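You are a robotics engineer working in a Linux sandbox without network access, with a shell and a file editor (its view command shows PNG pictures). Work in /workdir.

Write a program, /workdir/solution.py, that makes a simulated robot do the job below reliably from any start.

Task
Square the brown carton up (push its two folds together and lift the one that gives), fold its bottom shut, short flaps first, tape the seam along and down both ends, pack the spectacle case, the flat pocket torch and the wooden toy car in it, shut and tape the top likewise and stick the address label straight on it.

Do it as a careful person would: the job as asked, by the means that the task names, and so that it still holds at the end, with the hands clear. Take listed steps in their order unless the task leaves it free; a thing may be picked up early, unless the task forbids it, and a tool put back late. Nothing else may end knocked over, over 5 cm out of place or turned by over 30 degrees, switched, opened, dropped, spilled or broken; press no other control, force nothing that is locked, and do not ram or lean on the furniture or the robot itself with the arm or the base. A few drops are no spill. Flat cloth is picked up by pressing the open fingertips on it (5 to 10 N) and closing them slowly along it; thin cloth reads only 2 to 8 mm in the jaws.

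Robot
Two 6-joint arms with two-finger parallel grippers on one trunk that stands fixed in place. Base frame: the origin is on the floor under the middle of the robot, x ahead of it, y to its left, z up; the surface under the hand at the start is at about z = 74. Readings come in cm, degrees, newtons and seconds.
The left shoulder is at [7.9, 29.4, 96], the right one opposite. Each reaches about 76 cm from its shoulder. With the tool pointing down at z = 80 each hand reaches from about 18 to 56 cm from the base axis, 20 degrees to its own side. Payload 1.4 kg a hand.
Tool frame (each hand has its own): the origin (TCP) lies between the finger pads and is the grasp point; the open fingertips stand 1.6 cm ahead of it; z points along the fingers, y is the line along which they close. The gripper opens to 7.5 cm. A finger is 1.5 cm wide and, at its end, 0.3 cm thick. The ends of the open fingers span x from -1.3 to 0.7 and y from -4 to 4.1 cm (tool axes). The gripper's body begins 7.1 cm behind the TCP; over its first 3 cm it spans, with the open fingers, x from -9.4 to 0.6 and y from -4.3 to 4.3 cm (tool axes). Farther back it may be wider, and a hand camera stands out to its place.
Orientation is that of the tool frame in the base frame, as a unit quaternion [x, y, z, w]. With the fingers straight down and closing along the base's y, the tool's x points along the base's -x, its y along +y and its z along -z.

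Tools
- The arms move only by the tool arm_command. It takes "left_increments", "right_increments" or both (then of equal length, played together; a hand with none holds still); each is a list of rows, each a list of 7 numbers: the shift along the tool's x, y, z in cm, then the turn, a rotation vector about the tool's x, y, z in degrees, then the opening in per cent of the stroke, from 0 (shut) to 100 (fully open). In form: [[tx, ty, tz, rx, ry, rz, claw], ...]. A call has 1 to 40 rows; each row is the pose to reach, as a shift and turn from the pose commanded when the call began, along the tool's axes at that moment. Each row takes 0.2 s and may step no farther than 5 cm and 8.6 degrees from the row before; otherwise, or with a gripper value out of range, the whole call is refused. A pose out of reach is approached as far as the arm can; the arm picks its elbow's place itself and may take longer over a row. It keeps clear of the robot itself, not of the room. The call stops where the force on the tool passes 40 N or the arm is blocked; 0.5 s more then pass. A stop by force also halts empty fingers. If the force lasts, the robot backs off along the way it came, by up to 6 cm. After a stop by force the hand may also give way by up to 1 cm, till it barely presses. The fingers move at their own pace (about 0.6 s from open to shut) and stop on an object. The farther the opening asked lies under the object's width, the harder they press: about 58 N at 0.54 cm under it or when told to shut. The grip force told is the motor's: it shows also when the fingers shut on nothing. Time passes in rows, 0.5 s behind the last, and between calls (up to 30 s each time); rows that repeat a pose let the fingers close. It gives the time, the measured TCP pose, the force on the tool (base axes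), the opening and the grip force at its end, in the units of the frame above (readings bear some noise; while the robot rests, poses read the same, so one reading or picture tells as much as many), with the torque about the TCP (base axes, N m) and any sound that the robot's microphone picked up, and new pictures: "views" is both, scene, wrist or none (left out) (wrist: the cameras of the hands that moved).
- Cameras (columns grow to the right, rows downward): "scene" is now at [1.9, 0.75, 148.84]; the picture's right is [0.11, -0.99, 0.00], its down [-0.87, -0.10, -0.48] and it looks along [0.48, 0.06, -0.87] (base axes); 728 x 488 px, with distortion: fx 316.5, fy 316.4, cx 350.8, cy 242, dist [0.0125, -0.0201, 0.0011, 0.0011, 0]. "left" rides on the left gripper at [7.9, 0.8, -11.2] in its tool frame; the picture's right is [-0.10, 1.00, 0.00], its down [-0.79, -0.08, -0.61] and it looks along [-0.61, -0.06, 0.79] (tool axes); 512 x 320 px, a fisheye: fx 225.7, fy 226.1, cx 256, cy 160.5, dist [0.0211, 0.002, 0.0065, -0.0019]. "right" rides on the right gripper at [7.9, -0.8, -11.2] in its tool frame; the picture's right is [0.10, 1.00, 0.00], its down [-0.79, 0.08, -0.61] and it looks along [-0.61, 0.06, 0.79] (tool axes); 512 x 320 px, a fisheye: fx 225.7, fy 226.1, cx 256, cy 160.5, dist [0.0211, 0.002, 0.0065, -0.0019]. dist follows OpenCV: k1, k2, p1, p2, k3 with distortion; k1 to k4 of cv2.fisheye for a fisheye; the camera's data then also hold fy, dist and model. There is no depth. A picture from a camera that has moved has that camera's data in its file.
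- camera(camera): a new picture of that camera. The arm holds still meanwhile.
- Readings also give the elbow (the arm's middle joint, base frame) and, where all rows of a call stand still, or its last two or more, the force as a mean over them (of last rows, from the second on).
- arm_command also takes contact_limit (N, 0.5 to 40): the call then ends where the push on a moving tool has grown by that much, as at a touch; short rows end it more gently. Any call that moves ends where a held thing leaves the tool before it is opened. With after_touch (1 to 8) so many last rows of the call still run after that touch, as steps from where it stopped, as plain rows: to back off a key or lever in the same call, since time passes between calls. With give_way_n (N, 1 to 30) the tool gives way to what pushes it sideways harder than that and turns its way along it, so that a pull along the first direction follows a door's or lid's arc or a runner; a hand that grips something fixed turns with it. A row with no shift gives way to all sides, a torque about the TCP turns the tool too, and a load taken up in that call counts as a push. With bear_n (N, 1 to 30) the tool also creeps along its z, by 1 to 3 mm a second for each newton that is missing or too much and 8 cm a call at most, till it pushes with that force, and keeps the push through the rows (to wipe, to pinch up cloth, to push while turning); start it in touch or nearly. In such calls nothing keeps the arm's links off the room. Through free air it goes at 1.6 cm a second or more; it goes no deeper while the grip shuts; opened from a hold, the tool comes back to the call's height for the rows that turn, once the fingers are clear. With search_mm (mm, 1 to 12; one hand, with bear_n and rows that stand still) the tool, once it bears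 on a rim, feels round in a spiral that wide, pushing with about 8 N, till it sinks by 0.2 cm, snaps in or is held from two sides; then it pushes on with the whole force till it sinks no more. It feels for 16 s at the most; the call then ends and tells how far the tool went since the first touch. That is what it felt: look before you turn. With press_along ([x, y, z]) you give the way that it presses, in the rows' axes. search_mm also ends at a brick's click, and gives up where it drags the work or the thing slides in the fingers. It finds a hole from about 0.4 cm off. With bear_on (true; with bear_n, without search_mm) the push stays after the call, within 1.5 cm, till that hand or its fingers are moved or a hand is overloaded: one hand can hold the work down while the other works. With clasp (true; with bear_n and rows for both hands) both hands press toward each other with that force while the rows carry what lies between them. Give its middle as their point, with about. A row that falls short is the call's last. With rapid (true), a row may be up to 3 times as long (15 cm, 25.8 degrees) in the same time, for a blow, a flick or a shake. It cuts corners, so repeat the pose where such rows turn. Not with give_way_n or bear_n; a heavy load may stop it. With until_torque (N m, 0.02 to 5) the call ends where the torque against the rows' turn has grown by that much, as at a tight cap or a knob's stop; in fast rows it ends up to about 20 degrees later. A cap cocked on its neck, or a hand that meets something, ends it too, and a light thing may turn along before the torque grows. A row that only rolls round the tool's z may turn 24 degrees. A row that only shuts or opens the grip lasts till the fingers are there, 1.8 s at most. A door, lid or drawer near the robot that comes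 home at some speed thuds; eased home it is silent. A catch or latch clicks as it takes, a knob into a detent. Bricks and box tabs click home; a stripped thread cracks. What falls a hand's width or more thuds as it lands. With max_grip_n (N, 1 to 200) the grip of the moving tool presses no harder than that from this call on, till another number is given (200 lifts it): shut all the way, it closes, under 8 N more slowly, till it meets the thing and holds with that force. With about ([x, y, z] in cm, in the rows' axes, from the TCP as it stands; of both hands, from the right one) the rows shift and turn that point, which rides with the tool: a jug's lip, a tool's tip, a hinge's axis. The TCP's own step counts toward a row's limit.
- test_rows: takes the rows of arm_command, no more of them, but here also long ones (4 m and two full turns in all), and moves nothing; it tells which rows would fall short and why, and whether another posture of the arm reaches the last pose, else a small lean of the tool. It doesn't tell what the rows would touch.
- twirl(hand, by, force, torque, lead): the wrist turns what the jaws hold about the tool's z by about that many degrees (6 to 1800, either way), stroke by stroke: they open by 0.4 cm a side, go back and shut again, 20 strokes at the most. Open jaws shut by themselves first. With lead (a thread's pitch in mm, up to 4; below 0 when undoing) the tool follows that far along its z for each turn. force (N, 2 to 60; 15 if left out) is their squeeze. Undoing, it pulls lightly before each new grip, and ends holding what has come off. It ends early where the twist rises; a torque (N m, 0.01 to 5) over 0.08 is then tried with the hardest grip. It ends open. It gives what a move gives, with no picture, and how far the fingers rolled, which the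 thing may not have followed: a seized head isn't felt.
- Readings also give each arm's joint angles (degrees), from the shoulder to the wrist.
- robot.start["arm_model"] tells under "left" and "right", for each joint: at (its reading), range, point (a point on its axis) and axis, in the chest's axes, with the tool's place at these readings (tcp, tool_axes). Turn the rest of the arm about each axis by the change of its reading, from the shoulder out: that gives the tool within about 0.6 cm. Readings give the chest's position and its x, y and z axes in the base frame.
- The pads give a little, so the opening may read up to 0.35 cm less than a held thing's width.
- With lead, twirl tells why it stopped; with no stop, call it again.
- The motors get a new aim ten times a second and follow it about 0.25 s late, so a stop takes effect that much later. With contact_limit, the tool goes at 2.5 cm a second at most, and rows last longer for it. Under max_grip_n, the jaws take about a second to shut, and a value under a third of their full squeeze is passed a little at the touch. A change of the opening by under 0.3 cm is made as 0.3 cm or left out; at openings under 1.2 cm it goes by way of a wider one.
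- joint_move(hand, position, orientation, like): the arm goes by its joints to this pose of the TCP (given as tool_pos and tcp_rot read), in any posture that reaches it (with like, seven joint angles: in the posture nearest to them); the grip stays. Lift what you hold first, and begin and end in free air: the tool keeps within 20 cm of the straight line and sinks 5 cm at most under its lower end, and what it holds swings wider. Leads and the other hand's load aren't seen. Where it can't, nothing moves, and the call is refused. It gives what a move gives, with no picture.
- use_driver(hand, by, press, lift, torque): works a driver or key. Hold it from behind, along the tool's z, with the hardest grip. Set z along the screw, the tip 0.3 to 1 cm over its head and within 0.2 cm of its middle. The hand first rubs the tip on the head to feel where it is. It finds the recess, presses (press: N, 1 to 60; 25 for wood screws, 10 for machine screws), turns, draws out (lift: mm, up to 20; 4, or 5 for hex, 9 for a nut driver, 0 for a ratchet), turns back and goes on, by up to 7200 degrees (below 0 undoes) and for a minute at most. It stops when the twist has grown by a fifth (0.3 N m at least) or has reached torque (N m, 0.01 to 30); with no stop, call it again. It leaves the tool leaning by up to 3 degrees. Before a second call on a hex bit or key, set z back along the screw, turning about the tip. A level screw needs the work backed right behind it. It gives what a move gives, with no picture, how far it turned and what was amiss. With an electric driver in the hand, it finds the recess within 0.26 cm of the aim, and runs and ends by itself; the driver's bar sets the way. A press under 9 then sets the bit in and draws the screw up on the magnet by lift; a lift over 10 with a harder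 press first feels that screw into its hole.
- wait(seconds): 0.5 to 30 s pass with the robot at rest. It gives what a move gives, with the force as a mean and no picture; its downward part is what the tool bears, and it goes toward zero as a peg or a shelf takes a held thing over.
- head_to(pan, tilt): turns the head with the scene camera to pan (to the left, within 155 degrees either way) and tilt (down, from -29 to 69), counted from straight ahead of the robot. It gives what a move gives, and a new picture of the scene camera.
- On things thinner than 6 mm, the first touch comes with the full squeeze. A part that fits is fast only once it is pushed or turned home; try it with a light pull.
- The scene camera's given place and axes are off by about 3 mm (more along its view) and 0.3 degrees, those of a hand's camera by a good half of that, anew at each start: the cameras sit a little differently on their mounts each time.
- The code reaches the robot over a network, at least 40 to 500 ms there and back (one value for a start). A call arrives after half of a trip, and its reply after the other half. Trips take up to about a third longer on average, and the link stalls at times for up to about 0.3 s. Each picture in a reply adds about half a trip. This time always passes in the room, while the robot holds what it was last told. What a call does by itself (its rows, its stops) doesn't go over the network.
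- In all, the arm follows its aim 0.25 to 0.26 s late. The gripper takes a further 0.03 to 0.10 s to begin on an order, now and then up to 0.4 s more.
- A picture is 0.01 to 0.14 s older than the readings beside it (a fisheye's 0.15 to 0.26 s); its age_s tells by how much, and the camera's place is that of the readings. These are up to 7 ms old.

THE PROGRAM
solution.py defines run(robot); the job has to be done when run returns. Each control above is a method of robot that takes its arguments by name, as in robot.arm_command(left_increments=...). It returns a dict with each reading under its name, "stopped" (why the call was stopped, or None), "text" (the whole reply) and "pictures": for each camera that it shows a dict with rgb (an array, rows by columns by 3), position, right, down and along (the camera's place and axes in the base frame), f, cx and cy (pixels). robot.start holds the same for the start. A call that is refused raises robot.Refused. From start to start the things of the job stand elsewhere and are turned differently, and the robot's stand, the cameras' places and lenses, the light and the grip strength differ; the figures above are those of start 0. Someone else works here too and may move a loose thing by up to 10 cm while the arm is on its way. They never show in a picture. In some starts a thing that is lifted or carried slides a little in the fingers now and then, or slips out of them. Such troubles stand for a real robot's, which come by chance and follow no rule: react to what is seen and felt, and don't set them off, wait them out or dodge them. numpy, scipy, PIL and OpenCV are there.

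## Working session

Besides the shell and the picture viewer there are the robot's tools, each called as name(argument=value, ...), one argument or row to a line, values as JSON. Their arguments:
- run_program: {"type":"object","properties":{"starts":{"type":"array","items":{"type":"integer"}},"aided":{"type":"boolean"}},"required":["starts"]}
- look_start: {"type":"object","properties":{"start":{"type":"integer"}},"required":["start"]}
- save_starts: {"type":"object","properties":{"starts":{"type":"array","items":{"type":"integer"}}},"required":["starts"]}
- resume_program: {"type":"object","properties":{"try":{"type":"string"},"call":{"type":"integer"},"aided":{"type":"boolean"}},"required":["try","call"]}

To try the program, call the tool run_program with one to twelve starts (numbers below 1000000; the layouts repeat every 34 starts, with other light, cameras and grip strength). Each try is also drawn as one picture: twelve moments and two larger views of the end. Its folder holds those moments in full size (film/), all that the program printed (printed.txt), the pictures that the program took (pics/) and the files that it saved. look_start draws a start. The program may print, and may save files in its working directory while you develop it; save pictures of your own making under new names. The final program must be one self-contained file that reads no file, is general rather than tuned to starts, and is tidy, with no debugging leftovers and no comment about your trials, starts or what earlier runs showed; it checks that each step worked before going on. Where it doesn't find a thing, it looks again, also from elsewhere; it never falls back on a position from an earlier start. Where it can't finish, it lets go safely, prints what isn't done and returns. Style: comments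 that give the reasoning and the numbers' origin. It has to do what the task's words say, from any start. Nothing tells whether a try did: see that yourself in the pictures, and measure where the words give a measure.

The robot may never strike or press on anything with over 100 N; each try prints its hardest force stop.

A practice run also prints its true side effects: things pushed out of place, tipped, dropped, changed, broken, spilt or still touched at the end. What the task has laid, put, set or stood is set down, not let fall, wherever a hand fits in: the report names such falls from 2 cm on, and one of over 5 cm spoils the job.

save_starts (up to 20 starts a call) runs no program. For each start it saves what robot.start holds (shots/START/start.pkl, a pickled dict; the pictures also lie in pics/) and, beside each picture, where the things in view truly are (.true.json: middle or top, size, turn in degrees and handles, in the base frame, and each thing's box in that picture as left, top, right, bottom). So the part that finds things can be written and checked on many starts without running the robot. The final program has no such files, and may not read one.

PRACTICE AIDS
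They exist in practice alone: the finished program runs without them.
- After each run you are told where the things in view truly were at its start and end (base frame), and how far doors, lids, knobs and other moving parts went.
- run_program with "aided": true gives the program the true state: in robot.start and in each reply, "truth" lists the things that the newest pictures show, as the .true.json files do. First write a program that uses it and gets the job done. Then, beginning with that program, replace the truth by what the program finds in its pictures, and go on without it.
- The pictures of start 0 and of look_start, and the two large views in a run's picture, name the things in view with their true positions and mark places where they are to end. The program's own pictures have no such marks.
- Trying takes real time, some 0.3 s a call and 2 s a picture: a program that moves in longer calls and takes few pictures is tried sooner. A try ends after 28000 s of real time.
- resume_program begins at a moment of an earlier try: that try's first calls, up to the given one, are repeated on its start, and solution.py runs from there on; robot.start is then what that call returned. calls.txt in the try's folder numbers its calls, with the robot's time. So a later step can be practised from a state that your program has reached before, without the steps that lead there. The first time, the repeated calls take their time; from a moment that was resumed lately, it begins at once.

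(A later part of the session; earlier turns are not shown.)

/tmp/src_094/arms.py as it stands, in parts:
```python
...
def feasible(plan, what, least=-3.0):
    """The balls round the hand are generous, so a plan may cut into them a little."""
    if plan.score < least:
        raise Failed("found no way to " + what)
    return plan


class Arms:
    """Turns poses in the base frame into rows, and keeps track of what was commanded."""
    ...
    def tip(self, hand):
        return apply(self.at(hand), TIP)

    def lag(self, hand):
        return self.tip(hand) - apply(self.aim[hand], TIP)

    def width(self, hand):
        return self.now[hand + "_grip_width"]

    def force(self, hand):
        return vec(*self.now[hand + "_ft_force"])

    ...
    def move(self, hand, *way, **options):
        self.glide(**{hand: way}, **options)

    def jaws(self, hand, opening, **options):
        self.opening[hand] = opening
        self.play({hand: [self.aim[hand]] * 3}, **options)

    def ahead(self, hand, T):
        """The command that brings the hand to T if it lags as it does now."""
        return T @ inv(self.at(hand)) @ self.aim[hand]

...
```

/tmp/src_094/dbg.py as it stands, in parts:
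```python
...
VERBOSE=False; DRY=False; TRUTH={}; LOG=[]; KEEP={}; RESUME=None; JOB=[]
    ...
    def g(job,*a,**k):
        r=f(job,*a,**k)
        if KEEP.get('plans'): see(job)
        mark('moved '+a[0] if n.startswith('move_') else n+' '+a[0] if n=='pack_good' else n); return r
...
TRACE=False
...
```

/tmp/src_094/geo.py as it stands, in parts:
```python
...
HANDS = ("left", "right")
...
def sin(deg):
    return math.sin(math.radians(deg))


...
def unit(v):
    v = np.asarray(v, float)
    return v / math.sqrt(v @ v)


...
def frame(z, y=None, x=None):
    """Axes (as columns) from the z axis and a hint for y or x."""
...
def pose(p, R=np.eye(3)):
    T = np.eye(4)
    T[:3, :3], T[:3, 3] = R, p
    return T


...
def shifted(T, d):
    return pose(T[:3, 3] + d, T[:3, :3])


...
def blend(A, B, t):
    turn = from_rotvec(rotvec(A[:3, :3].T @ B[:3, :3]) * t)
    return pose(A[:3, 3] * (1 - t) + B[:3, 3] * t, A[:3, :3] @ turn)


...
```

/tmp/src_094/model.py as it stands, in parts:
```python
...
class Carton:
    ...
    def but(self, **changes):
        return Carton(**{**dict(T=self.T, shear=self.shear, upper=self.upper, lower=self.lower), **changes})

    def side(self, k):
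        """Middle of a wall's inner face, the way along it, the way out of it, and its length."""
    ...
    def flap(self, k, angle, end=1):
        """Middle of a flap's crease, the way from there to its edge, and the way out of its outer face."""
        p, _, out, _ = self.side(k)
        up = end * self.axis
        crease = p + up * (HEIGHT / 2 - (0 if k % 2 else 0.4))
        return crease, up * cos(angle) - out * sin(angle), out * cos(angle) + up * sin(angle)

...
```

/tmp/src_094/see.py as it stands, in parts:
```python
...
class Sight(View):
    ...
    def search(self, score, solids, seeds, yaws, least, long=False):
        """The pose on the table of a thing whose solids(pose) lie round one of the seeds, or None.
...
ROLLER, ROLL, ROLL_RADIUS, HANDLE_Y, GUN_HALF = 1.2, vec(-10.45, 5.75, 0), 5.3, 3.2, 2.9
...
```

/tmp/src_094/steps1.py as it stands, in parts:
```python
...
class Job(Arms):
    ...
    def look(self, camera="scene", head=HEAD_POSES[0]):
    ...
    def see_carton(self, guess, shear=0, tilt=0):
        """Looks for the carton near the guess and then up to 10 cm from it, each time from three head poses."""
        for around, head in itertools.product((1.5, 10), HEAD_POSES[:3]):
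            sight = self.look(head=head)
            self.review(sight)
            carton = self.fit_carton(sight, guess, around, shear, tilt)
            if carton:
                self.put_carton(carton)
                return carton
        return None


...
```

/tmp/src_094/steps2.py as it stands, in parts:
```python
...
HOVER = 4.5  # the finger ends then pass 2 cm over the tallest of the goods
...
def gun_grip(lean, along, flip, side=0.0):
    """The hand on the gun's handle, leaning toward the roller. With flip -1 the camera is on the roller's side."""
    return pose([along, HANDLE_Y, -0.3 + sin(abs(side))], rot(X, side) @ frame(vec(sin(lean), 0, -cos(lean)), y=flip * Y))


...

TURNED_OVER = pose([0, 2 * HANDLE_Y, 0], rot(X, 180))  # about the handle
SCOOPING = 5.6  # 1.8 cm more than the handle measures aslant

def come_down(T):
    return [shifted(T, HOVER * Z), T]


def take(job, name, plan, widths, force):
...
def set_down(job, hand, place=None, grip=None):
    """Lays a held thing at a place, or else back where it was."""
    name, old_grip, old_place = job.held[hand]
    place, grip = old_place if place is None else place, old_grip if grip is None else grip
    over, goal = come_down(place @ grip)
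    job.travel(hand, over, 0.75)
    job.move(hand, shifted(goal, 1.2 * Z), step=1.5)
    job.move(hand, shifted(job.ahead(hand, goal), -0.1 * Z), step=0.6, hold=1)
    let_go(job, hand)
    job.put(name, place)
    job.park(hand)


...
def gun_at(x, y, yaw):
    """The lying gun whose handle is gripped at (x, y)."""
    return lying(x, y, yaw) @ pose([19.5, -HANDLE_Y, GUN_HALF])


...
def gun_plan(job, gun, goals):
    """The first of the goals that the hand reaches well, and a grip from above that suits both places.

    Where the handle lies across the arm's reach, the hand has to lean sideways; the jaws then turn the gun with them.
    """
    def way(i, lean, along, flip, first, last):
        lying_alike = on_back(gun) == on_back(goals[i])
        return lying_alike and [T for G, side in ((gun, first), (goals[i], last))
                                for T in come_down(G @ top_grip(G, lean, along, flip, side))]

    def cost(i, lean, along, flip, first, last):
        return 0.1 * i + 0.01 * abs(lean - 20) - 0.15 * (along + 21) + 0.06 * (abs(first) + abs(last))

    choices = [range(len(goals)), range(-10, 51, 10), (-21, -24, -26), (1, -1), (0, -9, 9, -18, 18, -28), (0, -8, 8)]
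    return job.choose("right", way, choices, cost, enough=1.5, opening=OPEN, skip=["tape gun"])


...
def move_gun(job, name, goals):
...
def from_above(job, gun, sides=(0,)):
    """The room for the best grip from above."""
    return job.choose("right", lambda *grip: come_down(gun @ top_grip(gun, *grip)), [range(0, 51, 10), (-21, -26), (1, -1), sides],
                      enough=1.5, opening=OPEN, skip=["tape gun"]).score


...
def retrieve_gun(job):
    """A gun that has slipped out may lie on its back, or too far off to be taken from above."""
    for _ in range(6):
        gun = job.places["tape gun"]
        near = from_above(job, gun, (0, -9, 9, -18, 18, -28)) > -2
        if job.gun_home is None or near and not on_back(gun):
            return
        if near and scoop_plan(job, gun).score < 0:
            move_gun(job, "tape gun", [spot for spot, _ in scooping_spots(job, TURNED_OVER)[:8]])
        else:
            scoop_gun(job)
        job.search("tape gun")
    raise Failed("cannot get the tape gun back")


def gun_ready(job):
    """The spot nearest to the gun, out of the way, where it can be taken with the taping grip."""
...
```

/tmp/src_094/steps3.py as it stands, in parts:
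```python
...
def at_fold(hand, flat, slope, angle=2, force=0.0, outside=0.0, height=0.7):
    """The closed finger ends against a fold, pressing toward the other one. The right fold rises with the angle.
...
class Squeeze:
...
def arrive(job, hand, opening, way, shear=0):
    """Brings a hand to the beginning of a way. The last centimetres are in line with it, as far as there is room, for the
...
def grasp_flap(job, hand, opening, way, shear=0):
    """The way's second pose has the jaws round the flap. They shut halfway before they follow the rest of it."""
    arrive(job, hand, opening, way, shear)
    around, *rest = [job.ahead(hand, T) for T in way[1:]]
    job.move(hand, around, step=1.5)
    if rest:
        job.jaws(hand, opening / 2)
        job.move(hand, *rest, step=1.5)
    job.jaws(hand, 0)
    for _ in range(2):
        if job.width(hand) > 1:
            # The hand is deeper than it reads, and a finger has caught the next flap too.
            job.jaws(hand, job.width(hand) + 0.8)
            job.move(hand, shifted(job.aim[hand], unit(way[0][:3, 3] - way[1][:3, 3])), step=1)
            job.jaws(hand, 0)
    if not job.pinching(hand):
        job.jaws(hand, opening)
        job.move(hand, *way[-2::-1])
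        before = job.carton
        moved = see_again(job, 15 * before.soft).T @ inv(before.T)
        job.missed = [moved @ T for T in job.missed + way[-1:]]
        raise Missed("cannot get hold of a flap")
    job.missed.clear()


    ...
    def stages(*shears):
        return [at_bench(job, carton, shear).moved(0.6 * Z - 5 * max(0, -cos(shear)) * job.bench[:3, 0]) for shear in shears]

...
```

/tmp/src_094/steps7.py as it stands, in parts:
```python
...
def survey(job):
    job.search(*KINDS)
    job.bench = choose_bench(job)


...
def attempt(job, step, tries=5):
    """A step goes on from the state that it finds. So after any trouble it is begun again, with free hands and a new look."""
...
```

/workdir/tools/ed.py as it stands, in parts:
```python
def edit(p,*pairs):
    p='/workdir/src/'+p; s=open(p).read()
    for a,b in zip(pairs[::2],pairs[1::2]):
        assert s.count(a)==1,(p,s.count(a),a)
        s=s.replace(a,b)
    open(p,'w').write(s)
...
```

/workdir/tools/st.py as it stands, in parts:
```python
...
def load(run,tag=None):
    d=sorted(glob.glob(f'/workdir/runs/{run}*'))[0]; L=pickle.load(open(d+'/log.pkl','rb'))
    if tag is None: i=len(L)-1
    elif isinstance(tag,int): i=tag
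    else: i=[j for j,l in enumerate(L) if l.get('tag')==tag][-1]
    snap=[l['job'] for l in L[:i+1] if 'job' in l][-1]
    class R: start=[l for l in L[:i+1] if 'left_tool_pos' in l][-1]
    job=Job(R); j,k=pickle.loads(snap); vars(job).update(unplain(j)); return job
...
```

```bash
cd /workdir; sed -n 100,183p src/model.py; sed -n 481,629p src/steps3.py
```

```text
        self.middle, self.seam, self.axis = T[:3, 3], T[:3, 0], T[:3, 2]
        self.across = rot(self.axis, shear) @ self.seam
        # It shears easily till a short flap has been down between the walls.
        self.soft = upper is not None and lower is not None and upper[0] < 48

    def but(self, **changes):
        return Carton(**{**dict(T=self.T, shear=self.shear, upper=self.upper, lower=self.lower), **changes})

    def side(self, k):
        """Middle of a wall's inner face, the way along it, the way out of it, and its length."""
        sign = 1 if k < 2 else -1
        if k % 2:
            p, along, length = self.across * WIDTH / 2, -self.seam, LENGTH
        else:
            p, along, length = self.seam * LENGTH / 2, self.across, WIDTH
        return self.middle + sign * p, sign * along, sign * cross(along, self.axis), length

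    def flap(self, k, angle, end=1):
        """Middle of a flap's crease, the way from there to its edge, and the way out of its outer face."""
        p, _, out, _ = self.side(k)
        up = end * self.axis
        crease = p + up * (HEIGHT / 2 - (0 if k % 2 else 0.4))
        return crease, up * cos(angle) - out * sin(angle), out * cos(angle) + up * sin(angle)

    def hinge(self, k, angle=None):
        """The frame of an upper flap: x runs along its crease, z from there toward its edge."""
        crease, edge, face = self.flap(k, self.upper[k] if angle is None else angle)
        return pose(crease + CARD / 2 * face, frame(edge, x=self.side(k)[1]))

    def folded(self, k, angle):
        return self.but(upper=(*self.upper[:k], angle, *self.upper[k + 1:]))

    def on_flap(self, k, angle, reach, along=0.0, above=0.0):
        """A point on or above the outer face of an upper flap."""
        crease, edge, face = self.flap(k, angle)
        return crease + reach * edge + along * self.side(k)[1] + (CARD + above) * face

    def blocks(self, held=None):
        """The walls and the open flaps, without an upper flap that is held."""
        found = []
        for k in range(4):
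            p, along, out, length = self.side(k)
            found.append(Block(pose(p + out * CARD / 2, frame(out, x=along)), (length, HEIGHT, CARD)))
            for end, angles in ((1, self.upper), (-1, self.lower)):
                if angles is not None and (end, k) != (1, held):
                    crease, edge, face = self.flap(k, angles[k], end)
                    middle = crease + edge * FLAP / 2 + face * CARD / 2
                    found.append(Block(pose(middle, frame(face, x=along)), (length, FLAP, CARD)))
        return found

    def panels(self):
        """The corners of each wall, open flap and shut end."""
        found = []
        for k in range(4):
            p, along, out, length = self.side(k)
            ends = np.outer((-1, 1), along * length / 2)
            found.append(np.vstack([p + out * CARD + ends + e * self.axis * HEIGHT / 2 for e in (1, -1)]))
            for end, angles in ((1, self.upper), (-1, self.lower)):
                if angles is not None:
                    crease, edge, face = self.flap(k, angles[k], end)
                    found.append(np.vstack([crease + face * CARD + ends * 0.97 + r * edge for r in (0, FLAP)]))
        walls = np.vstack(found[::len(found) // 4])
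        for end, angles in ((1, self.upper), (-1, self.lower)):
            if angles is None:
                found.append(walls[end * (walls - self.middle) @ self.axis > 0] + end * CARD * self.axis)
        return found

    def moved(self, shift=0 * Z, yaw=0.0):
        return self.but(T=shifted(turned(self.T, Z, yaw, self.middle), shift))

    def resting(self, above=0.0):
        """The same carton with its lowest point on the table, or so far above it."""
        return self.moved((TABLE + above - np.vstack(self.panels())[:, 2].min()) * Z)

    def hull(self):
        """Solid blocks round the body and round the flaps of each end, for moves through free air."""
        found = [Block(self.T, (LENGTH + 2 * CARD + WIDTH * abs(cos(self.shear)), WIDTH + 2 * CARD, HEIGHT))]
        for end, angles in ((1, self.upper), (-1, self.lower)):
            if angles is not None:
                height = FLAP * max(0.05, max(cos(a) for a in angles))
                wider = 2 * FLAP * max(0, sin(-min(angles)))
                size = (2 * found[0].half[0] + wider, 2 * found[0].half[1] + wider, height)
                found.append(Block(self.T @ pose([0, 0, end * (HEIGHT + height) / 2]), size))
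        return found

def lead_by_flaps(job, cartons, **options):
    job.glide(**{hand: holding(job, hand, cartons) for hand in HANDS}, step=1, **options)
    job.put_carton(cartons[-1])


def off_both_flaps(job):
    for hand, k in LONG_FLAP.items():
        off_flap(job, hand, k)
    job.park("left")


def steer(job, hand, shear=0, tilt=0):
    """Slides the held carton back to the bench: each pinch turns it by the few degrees that the hand is off."""
    seen = see_again(job, shear, tilt)
    goal = at_bench(job, seen, seen.shear)
    job.move(hand, goal.T @ inv(seen.T) @ job.aim[hand], step=1, turn=3)
    job.put_carton(goal)


def on_wall(carton, out, point, pitch, inward, roll):
    """The closed finger ends at that point of the wall that faces out. With inward at 90 degrees they would be square to it."""
    along = np.abs(cross(Z, out))
    R = frame(cos(inward) * (cos(pitch) * along - sin(pitch) * Z) - sin(inward) * out, x=-out) @ rot(Z, roll)
    return carton.T @ tip_at(point + out * (vec(LENGTH, WIDTH, 0) / 2 + 0.9), R)


def squeezing(hand, T, push):
    return loaded(hand, T, (push, apply(T, TIP)))


def choose_clasp(job, way, rolls, cost, **rating):
    return job.choose_both(way, [range(0, 91, 15), (25, 30, 35, 45, 55, 65, 75), rolls], cost=cost, opening=0, enough=2.0, **rating)


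def carry_clasped(job, ways, force):
    """Takes the carton between the finger ends along ways that begin and end clear of it. Tells whether it was still there.

    A stiff hand's push changes by all its size within the error of its place, so the squeeze is put right by its reading.
    """
    def inward(hand, i):
        return unit(apply(ways[other(hand)][i], TIP) - apply(ways[hand][i], TIP))

    def command(hand, i, push, nearer):
        return shifted(squeezing(hand, ways[hand][i], push * inward(hand, i)), nearer * inward(hand, i))

    def squeeze(*stages, hold=0):
        job.glide(**{h: [command(h, *stage) for stage in stages] for h in HANDS}, step=0.7, hold=hold)
        return -np.mean([job.force(h) @ inward(h, 1) for h in HANDS])

    for hand in HANDS:
        job.opening[hand] = 0
        job.travel(hand, ways[hand][0])
    if not still_there(job):
        return False
    give = np.mean([inward(h, 1) @ (apply(command(h, 1, force, 0), TIP) - apply(ways[h][1], TIP)) for h in HANDS]) / force
    free, nearer, last = squeeze((1, 0, -1.3), hold=2), 0.0, len(ways["left"]) - 2
    for _ in range(5):
        lacking = force + free - squeeze((1, force, nearer), hold=2)
        if TRACE: print("   clasp %.1f lacking %.1f nearer %.1f give %.2f" % (free, lacking, nearer, give))
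        if lacking < force / 4:
            break
        nearer += np.clip(give * lacking, 0.25, 0.7)
    squeeze(*[(i, force, nearer) for i in range(2, last + 1)], (last, 0, 0))
    job.glide(**{hand: ways[hand][-1:] for hand in HANDS}, step=1.2)
    return True


def slide_plan(job, aim):
    """The hands take the carton by its ends, or by its long walls where it heads too far forward for that."""
    levels = [c.but(T=pose(c.middle, frame(Z, x=c.seam))) for c in (job.carton, aim)]

    def way(right, hand, *slope):
        out = OUTWARD[hand] * right
        T, there = [on_wall(level, out, 0 * Z, *slope) for level in levels]
        there = tip_at(apply(there, TIP), T[:3, :3])
        before, after = [3 * level.T[:3, :3] @ out for level in levels]
        return [shifted(T, before), T, there, shifted(there, after + 2 * Z)]

    best = Plan(-99.0, None, None)
    for right in (X, -Y) if aim.axis[2] > 0.5 else (X,):
        if best.score < 0:
            plan = choose_clasp(job, partial(way, right), (0, 90, -90, 180), lambda pitch, inward, roll: 0.01 * (75 - inward),
                                work=[job.carton.blocks()] * 2 + [aim.blocks()] * 2, skip=["carton"])
            best = max(best, plan, key=lambda entry: entry.score)
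    return best


def slide_to(job, place, shift, turn):
    """Slides the carton between two finger ends, unless it is within so many centimetres and degrees of the place.

    Where the hands cannot go all the way, a part of it brings the carton to where they can. It lines up with where the
    finger ends truly are, so a further try aims off by as much as the last one missed.
    """
    goal = aim = job.carton.but(T=place).resting()
    for _ in range(5):
        if not differ(job.carton.T, goal.T, shift, turn):
            return
        for share in (1, 0.6, 0.3):
            plan = slide_plan(job, aim.but(T=blend(job.carton.T, aim.T, share)))
            if plan.score > -1.5:
                break
        else:
            return
        if carry_clasped(job, plan.way, 9):
            job.put_carton(goal.but(T=blend(job.carton.T, goal.T, share)))
            missed = wrap(bearing(job.carton.seam) - bearing(see_again(job).seam))
            aim = aim.moved(yaw=np.clip(missed, -8, 8) * (share == 1))


def lead_to_bench(job):
    take_long_flap(job, "left", [at_bench(job, job.carton, job.carton.shear)])
    steer(job, "left")
    off_flap(job, "left", 1)
    job.park("left")
    see_again(job, 8)


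def to_bench(job, shift, turn):
    """A clasp would shear the soft tube, so that is led by a flap."""
    if not job.carton.soft:
        slide_to(job, job.bench, shift, turn)
    elif abs(job.carton.shear - 90) > 12:
        set_square(job)
    elif differ(job.carton.T, at_bench(job, job.carton, 90).T, shift + 1, turn + 3):
        lead_to_bench(job)


def set_square(job):
    """Shears the tube to square by its two long flaps: as far past it as it goes first, since the creases keep only two
    thirds of a bend."""
    if not job.pinching("left"):
        carton = see_again(job, 20)
        take_long_flap(job, "left", [at_bench(job, carton, shear) for shear in (carton.shear, 90, 133)])
    steer(job, "left", 25, TIPPED)
    carton = see_again(job, 10)

    def stages(*shears):
        return [at_bench(job, carton, shear).moved(0.6 * Z - 5 * max(0, -cos(shear)) * job.bench[:3, 0]) for shear in shears]

    take_long_flap(job, "right", stages(carton.shear, 90, 133))
    lead_by_flaps(job, stages(*np.linspace(carton.shear, 133, 9)))
    job.call("wait", seconds=10)
    lead_by_flaps(job, stages(*range(120, 89, -10)) + [at_bench(job, carton, 90).folded(1, 0)], hold=2)
    off_both_flaps(job)
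    if abs(see_again(job, 10).shear - 90) > 12:
        raise Failed("the carton does not stay square")
```

```bash
cd /workdir; for s in 246 247; do grep -B4 -A3 "lost sight" runs/094_start$s/printed.txt | cut -c1-200; done; for d in runs/092_start* runs/08[3-9]_start* ; do grep -H -A1 "Trouble: lost sight" $d/printed.txt | grep " at " | cut -c1-170; done; ./build e40 >/dev/null; grep -n "def set_square" solution.py
```

```text
== stand_up #64 t121 cpu6
   seen [ 52.3 -19.9  87.4] -51 20 moved [ 6.6 -2.6] err [ 5.   0.6 -0.4] 2 true shear [47.8] tilt 84
   seen [ 49.1 -16.2  87. ] -66 78 moved [ 1.9 -2.4] err [ 4.5  0.  -1. ] -7 true shear [73.8] tilt 76
   carton not seen
Trouble: lost sight of the carton
   at #75  ['form_carton:3285', 'set_square:2255', 'take_long_flap:2097', 'grasp_flap:1963', 'arrive:1957', 'still_there:1933', 'see_again:1927']
   seen [ 43.9 -12.1  87. ] -42 60 moved [-5.2  4.1] err [ 0.4  0.6 -0. ] 0 true shear [] tilt 90
== take_stock #80 t156 cpu12
== stand_up #135 t317 cpu187
   seen [ 43.5 -24.2  87.4] -67 29 moved [ 3.  -3.1] err [2.6 0.9 0.5] -2 true shear [54.9] tilt 87
   seen [ 43.9 -19.4  87. ] -68 72 moved [ 2.1 -1.3] err [ 2.8  0.  -0.5] -5 true shear [68.5] tilt 83
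   carton not seen
Trouble: lost sight of the carton
   at #146  ['form_carton:3285', 'set_square:2255', 'take_long_flap:2097', 'grasp_flap:1963', 'arrive:1957', 'still_there:1933', 'see_again:1927']
#147 t339 l [ 45.9 -13.7 100.6] e [ 0.7 -0.9  1.9] 5 F [-1.  1. -0.] w 1.96  left hand out of reach, approached as far as the arm can: row 1 (row 1: the arm can't take that pose from this posture; sho
   seen [ 41.6 -17.2  87. ] -54 62 moved [-2.3  2.2] err [ 0.5  0.5 -0. ] -1 true shear [] tilt 90
runs/092_start218/printed.txt-   at #677  ['shut_end:2487', 'shut_near_flap:2467', 'pinch_long_flap:2251', 'grasp_flap:1851', 'arrive:1845', 'still_there:1821', 'see_agai
runs/092_start218/printed.txt-   at #697  ['shut_end:2475', 'to_bench:2123', 'slide_to:2108', 'see_again:1815']
runs/092_start218/printed.txt-   at #705  ['take_stock:3175', 'see_again:1815']
runs/092_start218/printed.txt-   at #711  ['take_stock:3175', 'see_again:1815']
runs/092_start218/printed.txt-   at #717  ['take_stock:3175', 'see_again:1815']
runs/083_start110/printed.txt-   at #124  ['form_carton:2979', 'set_square:2058', 'take_long_flap:1924', 'grasp_flap:1814', 'see_again:1772']
runs/083_start111/printed.txt-   at #199  ['shut_end:2337', 'slide_to:2048', 'see_again:1772']
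runs/083_start111/printed.txt-   at #449  ['tape_seam:2569', 'see_again:1772']
runs/083_start111/printed.txt-   at #455  ['take_stock:3015', 'see_again:1772']
runs/083_start111/printed.txt-   at #461  ['take_stock:3015', 'see_again:1772']
runs/083_start111/printed.txt-   at #467  ['take_stock:3015', 'see_again:1772']
runs/084_start144/printed.txt-   at #91  ['form_carton:3041', 'set_square:2105', 'take_long_flap:1951', 'grasp_flap:1824', 'arrive:1818', 'still_there:1794', 'see_again:1
runs/084_start144/printed.txt-   at #369  ['tape_seam:2621', 'see_again:1788']
runs/084_start144/printed.txt-   at #375  ['take_stock:3081', 'see_again:1788']
runs/084_start144/printed.txt-   at #381  ['take_stock:3081', 'see_again:1788']
runs/084_start144/printed.txt-   at #387  ['take_stock:3081', 'see_again:1788']
runs/084_start150/printed.txt-   at #276  ['tape_seam:2621', 'see_again:1788']
runs/084_start150/printed.txt-   at #282  ['take_stock:3081', 'see_again:1788']
runs/084_start150/printed.txt-   at #288  ['take_stock:3081', 'see_again:1788']
runs/084_start150/printed.txt-   at #294  ['take_stock:3081', 'see_again:1788']
runs/084_start152/printed.txt-   at #195  ['take_stock:3081', 'see_again:1788']
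runs/084_start152/printed.txt-   at #201  ['take_stock:3081', 'see_again:1788']
runs/084_start152/printed.txt-   at #207  ['take_stock:3081', 'see_again:1788']
runs/086_start144/printed.txt-   at #79  ['form_carton:3089', 'set_square:2127', 'take_long_flap:1973', 'grasp_flap:1846', 'arrive:1840', 'still_there:1816', 'see_again:1
runs/086_start144/printed.txt-   at #393  ['take_stock:3131', 'see_again:1810']
runs/086_start144/printed.txt-   at #399  ['take_stock:3131', 'see_again:1810']
runs/086_start144/printed.txt-   at #405  ['take_stock:3131', 'see_again:1810']
runs/086_start190/printed.txt-   at #413  ['shut_end:2448', 'iron_long_flaps:2289', 'to_bench:2104', 'slide_to:2097', 'see_again:1810']
runs/086_start190/printed.txt-   at #421  ['take_stock:3131', 'see_again:1810']
runs/086_start194/printed.txt-   at #112  ['form_carton:3089', 'set_square:2127', 'take_long_flap:1973', 'grasp_flap:1846', 'arrive:1840', 'still_there:1816', 'see_again:
2243:def set_square(job):
```

```bash
cd /workdir; cat src/e53.py; cat > /tmp/ed1.py <<'E'
exec(open('/workdir/tools/ed.py').read())
edit('steps2.py',
'pose([along, HANDLE_Y, -0.3 + sin(abs(side))],', 'pose([along, HANDLE_Y, -0.3 + 1.8 * sin(abs(side))],',
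'''def come_down(T):
    return [shifted(T, HOVER * Z), T]
''','''def come_down(T):
    """A hand that leans sideways begins higher and farther back, for the sake of its lower finger."""
    return [shifted(T, (HOVER + 4.5 * abs(T[2, 1])) * Z - 3 * T[2, 1] * T[:3, 1]), T]
''',
'''    job.move(hand, shifted(goal, 1.2 * Z), step=1.5)
    job.move(hand, shifted(job.ahead(hand, goal), -0.1 * Z), step=0.6, hold=1)
''','''    job.move(hand, shifted(goal, (1.2 + 5 * abs(goal[2, 1])) * Z), step=1.5)
    low = shifted(job.ahead(hand, goal), -0.1 * Z)
    if abs(goal[2, 1]) > sin(13):
        # The thing leans with the hand and comes down on one edge. A loose grip lets it roll flat from there.
        job.move(hand, blend(job.aim[hand], low, 0.45), step=0.6)
        job.jaws(hand, 0, max_grip_n=12)
    job.move(hand, low, step=0.6, hold=1)
''',
'''    choices = [range(len(goals)), range(-10, 51, 10), (-21, -24, -26), (1, -1), (0, -9, 9, -18, 18, -28), (0, -8, 8)]
''','''    choices = [range(len(goals)), range(-10, 51, 10), (-21, -24, -26), (1, -1), SIDE_LEANS, SIDE_LEANS]
''',
'''        near = from_above(job, gun, (0, -9, 9, -18, 18, -28)) > -2
''','''        near = from_above(job, gun, SIDE_LEANS) > -2
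''',
'''TURNED_OVER = pose(''','''SIDE_LEANS = (0, -9, 9, -18, 18, -28)
TURNED_OVER = pose(''')
edit('steps1.py',
'''        """Looks for the carton near the guess and then up to 10 cm from it, each time from three head poses."""
''','''        """Looks for the carton near the guess and then up to 10 cm from it, each time from three head poses."""
        if guess.axis[2] > 0.9 and not any(map(self.pinching, HANDS)):
            guess = guess.but(T=pose(guess.middle, frame(Z, x=guess.seam)))
''')
edit('steps3.py',
'''    """The way's second pose has the jaws round the flap. They shut halfway before they follow the rest of it."""
    arrive(job, hand, opening, way, shear)
''','''    """The way's second pose has the jaws round the flap. They shut halfway before they follow the rest of it.

    The fingers may be nearly 3 cm from their reading, so that one lands on the flap's edge or both end over it. After a
    miss they go deeper, and in turn to either side.
    """
    planned, tries = way[-1], len(job.missed)
    inward = way[1][:3, 1] * np.sign(way[1][:3, 1] @ (job.carton.middle - way[1][:3, 3]))
    deeper = unit(way[1][:3, 3] - way[0][:3, 3])
    way = [shifted(T, (0, 1.8, -1.8)[tries % 3] * inward + 0.6 * (tries > 0) * deeper) for T in way]
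    arrive(job, hand, opening, way, shear)
''',
'job.missed + way[-1:]]','job.missed + [planned]]')
E
./py /tmp/ed1.py; grep -n "def frame" -A10 src/geo.py; grep -n "come_down" src/steps[3-7].py; sed -n 100,131p src/steps5.py
```

```text
def main(job):
    global TRACE,VERBOSE; TRACE=1; KEEP['plans']=1
    _s=Arms.play
    def play(s,*a,**k):
        try: return _s(s,*a,**k)
        finally:
            if sys._getframe(3).f_code.co_name in('scoop_gun',) or sys._getframe(2).f_code.co_name=='scoop_gun':
                s.look(head=(-40,55)); g=TRUTH['blue tape gun']; print('  #%d'%(len(LOG)-1),s.tip('right'),s.lag('right'),s.force('right').round(),s.width('right'),'gun',g['handles'],g['yaw'],g['tilt'])
    Arms.play=play
    job.search('tape gun'); ready_gun(job); job.search('tape gun'); print(TRUTH['blue tape gun'])
60:def frame(z, y=None, x=None):
61-    """Axes (as columns) from the z axis and a hint for y or x."""
62-    z = unit(z)
63-    if y is not None:
64-        y = unit(y - z * np.dot(y, z))
65-        return np.column_stack([cross(y, z), y, z])
66-    x = unit(x - z * np.dot(x, z))
67-    return np.column_stack([x, cross(z, x), z])
68-
69-
70-def heading(deg):
src/steps3.py:55:            return (come_down(at_fold(hand, stages[0][0], slope, outside=2.8))
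src/steps6.py:137:    pin = feasible(job.choose("left", lambda pitch, swing: come_down(pointing(corner, pitch, bearing(carton.seam) + swing)),
    make_room(job)
    carton = job.carton
    try:
        carried = carry_clasped(job, feasible(clasp_plan(job, shift), "clasp the carton").way, CLASP)
    except Stopped:
        carried = True
        for hand in HANDS:
            job.back_off(hand)
    if carried:
        job.blocks["carton"] += laid_over(carton, shift).hull()
        see_which(job, carton.moved(shift), laid_over(carton, shift), laid_over(carton, shift, 180))
    job.reserve()


def turn_over(job):
    """A quarter turn between the hands, and another one by a flap."""
    for _ in range(6):
        if job.carton.upper is None:
            lay_over(job)
    if job.carton.upper is None:
        raise Failed("the carton did not swing over")
    if job.carton.axis[2] < 0.5:
        lay_ready(job)
    stand_up(job)
    if job.pinching("left"):
        steer(job, "left", tilt=TIPPED)
    else:
        to_bench(job, 3, 7)
    spread_long_flaps(job)


# ---------------------------------------------------------------- packing
```

```bash
cd /workdir; sed -n 1,75p src/steps3.py
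```

```text
# ---------------------------------------------------------------- forming the carton
# Angle of the short walls and the squeeze (N) at it, which falls as the walls get a lever. Past 100 degrees a wall
# would meet the left hand.
SQUEEZE = [(2, 24), (4, 24), (7, 23), (15, 16), (22, 12), (35, 8), (50, 6), (70, 4), (90, 4), (102, 4)]
SPRUNG = 45  # about where the walls spring back to
OUTWARD = {"left": -1, "right": 1}


def on_its_side(flat, shear):
    """The flat carton with its short walls raised, on the long wall that was under."""
    right = flat[:3, 0]
    T = pose(flat[:3, 3] + (cos(shear) - 1) * WIDTH / 2 * right, frame(cross(right, Z), x=right))
    return Carton(T, shear).resting()


def at_fold(hand, flat, slope, angle=2, force=0.0, outside=0.0, height=0.7):
    """The closed finger ends against a fold, pressing toward the other one. The right fold rises with the angle.

    The hand's slope is its tilt away from the carton, its lean toward the robot, a half turn or none, and how much nearer
    to the robot than the fold's middle it is. A leaning hand rolls, so that the lowest corner of its finger ends leads.
    """
    tilt, lean, roll, nearer = slope
    out = OUTWARD[hand] * flat[:3, 0]
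    middle = flat[:3, 3] - nearer * flat[:3, 1] + height * Z
    p = middle + ((LENGTH + WIDTH) / 2 + outside) * out
    push = -force * cos(angle / 2) * out
    if hand == "right":
        p = p + WIDTH * (out * (cos(angle) - cos(2)) + Z * (sin(angle) - sin(2)))
        push = force * unit(middle - (LENGTH + WIDTH) / 2 * out - p)
    else:
        p = p + np.clip(angle - 50, 0, 40) / 80 * Z
        tilt += max(0, angle - 100 + 0.75 * (90 - 2 * tilt)) * 0.4
    R = frame(-Z * cos(tilt) - out * sin(tilt), x=-flat[:3, 1]) @ rot(Z, roll + OUTWARD[hand] * min(lean, 20))
    return loaded(hand, tip_at(p, rot(flat[:3, 0], lean) @ R), (push, p))


def hardest(hand, flat, slope):
    """The hardest squeeze that a hand can give. The robot takes an arm for blocked if a joint lags by over 22 degrees."""
    resting, pressing = (solve(hand, at_fold(hand, flat, slope, 2, force))[0] for force in (0, 20))
    return 20 * 19.5 / np.abs(pressing - resting).max()


def folds_plan(job, stages, skip=()):
    """Slopes with which both hands can follow the carton through stages of its flat place, the angle and the force.

    If they only slide it, the hands may stand more upright, and they may be at the flaps' edges too.
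    """
    def way(hand, tilt, lean, roll, nearer):
        slope = tilt, lean, roll, nearer
        if lean and roll or opens and hardest(hand, stages[0][0], slope) < 25:
            return None
        if all(solve(hand, at_fold(hand, flat, slope, *stage))[1] > 2 for flat, *stage in stages):
            return (come_down(at_fold(hand, stages[0][0], slope, outside=2.8))
                    + [at_fold(hand, flat, slope, angle) for flat, angle, _ in stages])

    def cost(tilt, lean, roll, nearer):
        # At a lean of 50 degrees the hand's camera is as low as the finger ends.
        return 0.04 * abs(tilt - tilts[0]) + 0.015 * lean + 0.06 * max(0, lean - 40) + 0.3 * nearer / places[-1]

    opens = stages[-1][1] > 2
    tilts, places = ((28, 20, 36), (0, 3)) if opens else ((15, 25, 35), (0, 5, 10))
    best = Plan(-99.0, None, None)
    for nearer in places:
        if best.score < 0.8:
            plan = job.choose_both(way, [tilts, range(0, 51, 10), (0, 180), [nearer]], opening=0, enough=2.0, cost=cost,
                                   skip=["carton", *skip])
            best = max(best, plan, key=lambda entry: entry.score)
    return best


def feel_table(job, plan):
    """Brings the finger ends down beside the folds and gives the height that they read on the table."""
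    flat = job.places["carton"]
```

```bash
cd /workdir; cat > /tmp/ed2.py <<'E'
exec(open('/workdir/tools/ed.py').read())
edit('steps3.py',
'''            return (come_down(at_fold(hand, stages[0][0], slope, outside=2.8))
                    + [at_fold(hand, flat, slope, angle) for flat, angle, _ in stages])
''','''            beside = at_fold(hand, stages[0][0], slope, outside=2.8)
            return [shifted(beside, HOVER * Z), beside] + [at_fold(hand, flat, slope, angle) for flat, angle, _ in stages]
''')
E
./py /tmp/ed2.py; cat > src/e54.py <<'E'
def main(job):
    global TRACE,VERBOSE; TRACE=1; KEEP['plans']=1
    _s=Arms.play
    def play(s,*a,**k):
        try: return _s(s,*a,**k)
        finally:
            if 'set_down' in [sys._getframe(i).f_code.co_name for i in (2,3,4)] and sys._getframe(1).f_code.co_name!='travel':
                s.look(head=(-40,55)); g=TRUTH['blue tape gun']; print('  #%d'%(len(LOG)-1),s.tip('right').round(1),s.lag('right').round(1),s.force('right').round(),s.width('right'),'gun',g['centre'],g['handles'],g['yaw'],g.get('tilt'))
    Arms.play=play
    survey(job); print('HOME',TRUTH['blue tape gun'])
    spot = gun_at(*feasible(gun_ready(job), "lay the tape gun ready").choice)
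    move_gun(job, "tape gun", [spot])
    attempt(job,return_gun); job.search('tape gun'); print('END',TRUTH['blue tape gun'])
E
./build e54; ./py - <<'E'
import pickle,math
F=pickle.load(open('/workdir/view/found.pkl','rb'))
import numpy as np
k=list(F.keys())[:3] if isinstance(F,dict) else range(3)
for i in (F.keys() if isinstance(F,dict) else range(len(F))):
    f=F[i]
    pl=f if 'tape gun' in f else f[0]
    try:
        G=pl['tape gun']; h=G@np.array([-21,3.2,0,1]); r=h[:2]-[6,-30]
        print(i,h[:2].round(),round(np.linalg.norm(r)), round(math.degrees(math.atan2(G[1,0],G[0,0])-math.atan2(r[1],r[0]))))
    except Exception as e: print(i,type(f),e); break
E
```

```text
Traceback (most recent call last):
  File "<stdin>", line 7, in <module>
KeyError: 0
```

```bash
cd /workdir; ./py - <<'E'
import pickle,math
import numpy as np
F=pickle.load(open('/workdir/view/found.pkl','rb'))
print(type(F), list(F.keys())[:5]); f=F[list(F.keys())[0]]; print(f.keys())
for i,f in F.items():
    pl=f.get('places',f)
    G=[v for k,v in pl.items() if 'gun' in k][0]; h=G@np.array([-21,3.2,0,1]); r=h[:2]-[6,-30]
    print(i,h[:2].round(),round(np.linalg.norm(r)), (round(math.degrees(math.atan2(G[1,0],G[0,0])-math.atan2(r[1],r[0])))+180)%360-180, end=' | ')
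E
```

```text
<class 'dict'> [0, 1, 2, 3, 4]
dict_keys(['outline', 'brown carton', 'blue tape gun', 'spectacle case', 'wooden toy car', 'flat pocket torch', 'carton leaflet', 'address label'])
0 [ 34. -59.] 41 57 | 1 [ 40. -59.] 45 64 | 2 [ 36. -56.] 39 53 | 3 [ 44. -64.] 51 53 | 4 [ 38. -60.] 44 69 | 5 [ 52. -66.] 58 36 | 6 [ 42. -75.] 58 74 | 7 [ 51. -60.] 54 38 | 8 [ 49. -64.] 55 49 | 9 [ 44. -54.] 44 33 | 10 [ 55. -65.] 60 61 | 11 [ 55. -60.] 57 19 | 12 [ 33. -65.] 44 46 | 13 [ 44. -69.] 55 57 | 14 [ 51. -52.] 50 22 | 15 [ 39. -73.] 54 58 | 16 [ 47. -62.] 52 60 | 17 [ 36. -56.] 40 52 | 18 [ 52. -61.] 56 64 | 19 [ 43. -49.] 42 19 | 20 [ 46. -56.] 48 45 | 21 [ 35. -57.] 40 64 | 22 [ 45. -72.] 57 66 | 23 [ 52. -69.] 60 76 | 24 [ 49. -64.] 55 48 | 25 [ 45. -75.] 60 55 | 26 [ 50. -64.] 55 52 | 27 [ 46. -67.] 55 39 | 28 [ 44. -57.] 47 36 | 29 [ 41. -59.] 46 69 | 30 [ 35. -65.] 45 61 | 31 [ 37. -64.] 46 69 | 32 [ 54. -66.] 60 61 | 33 [ 38. -56.] 42 32 | 
```

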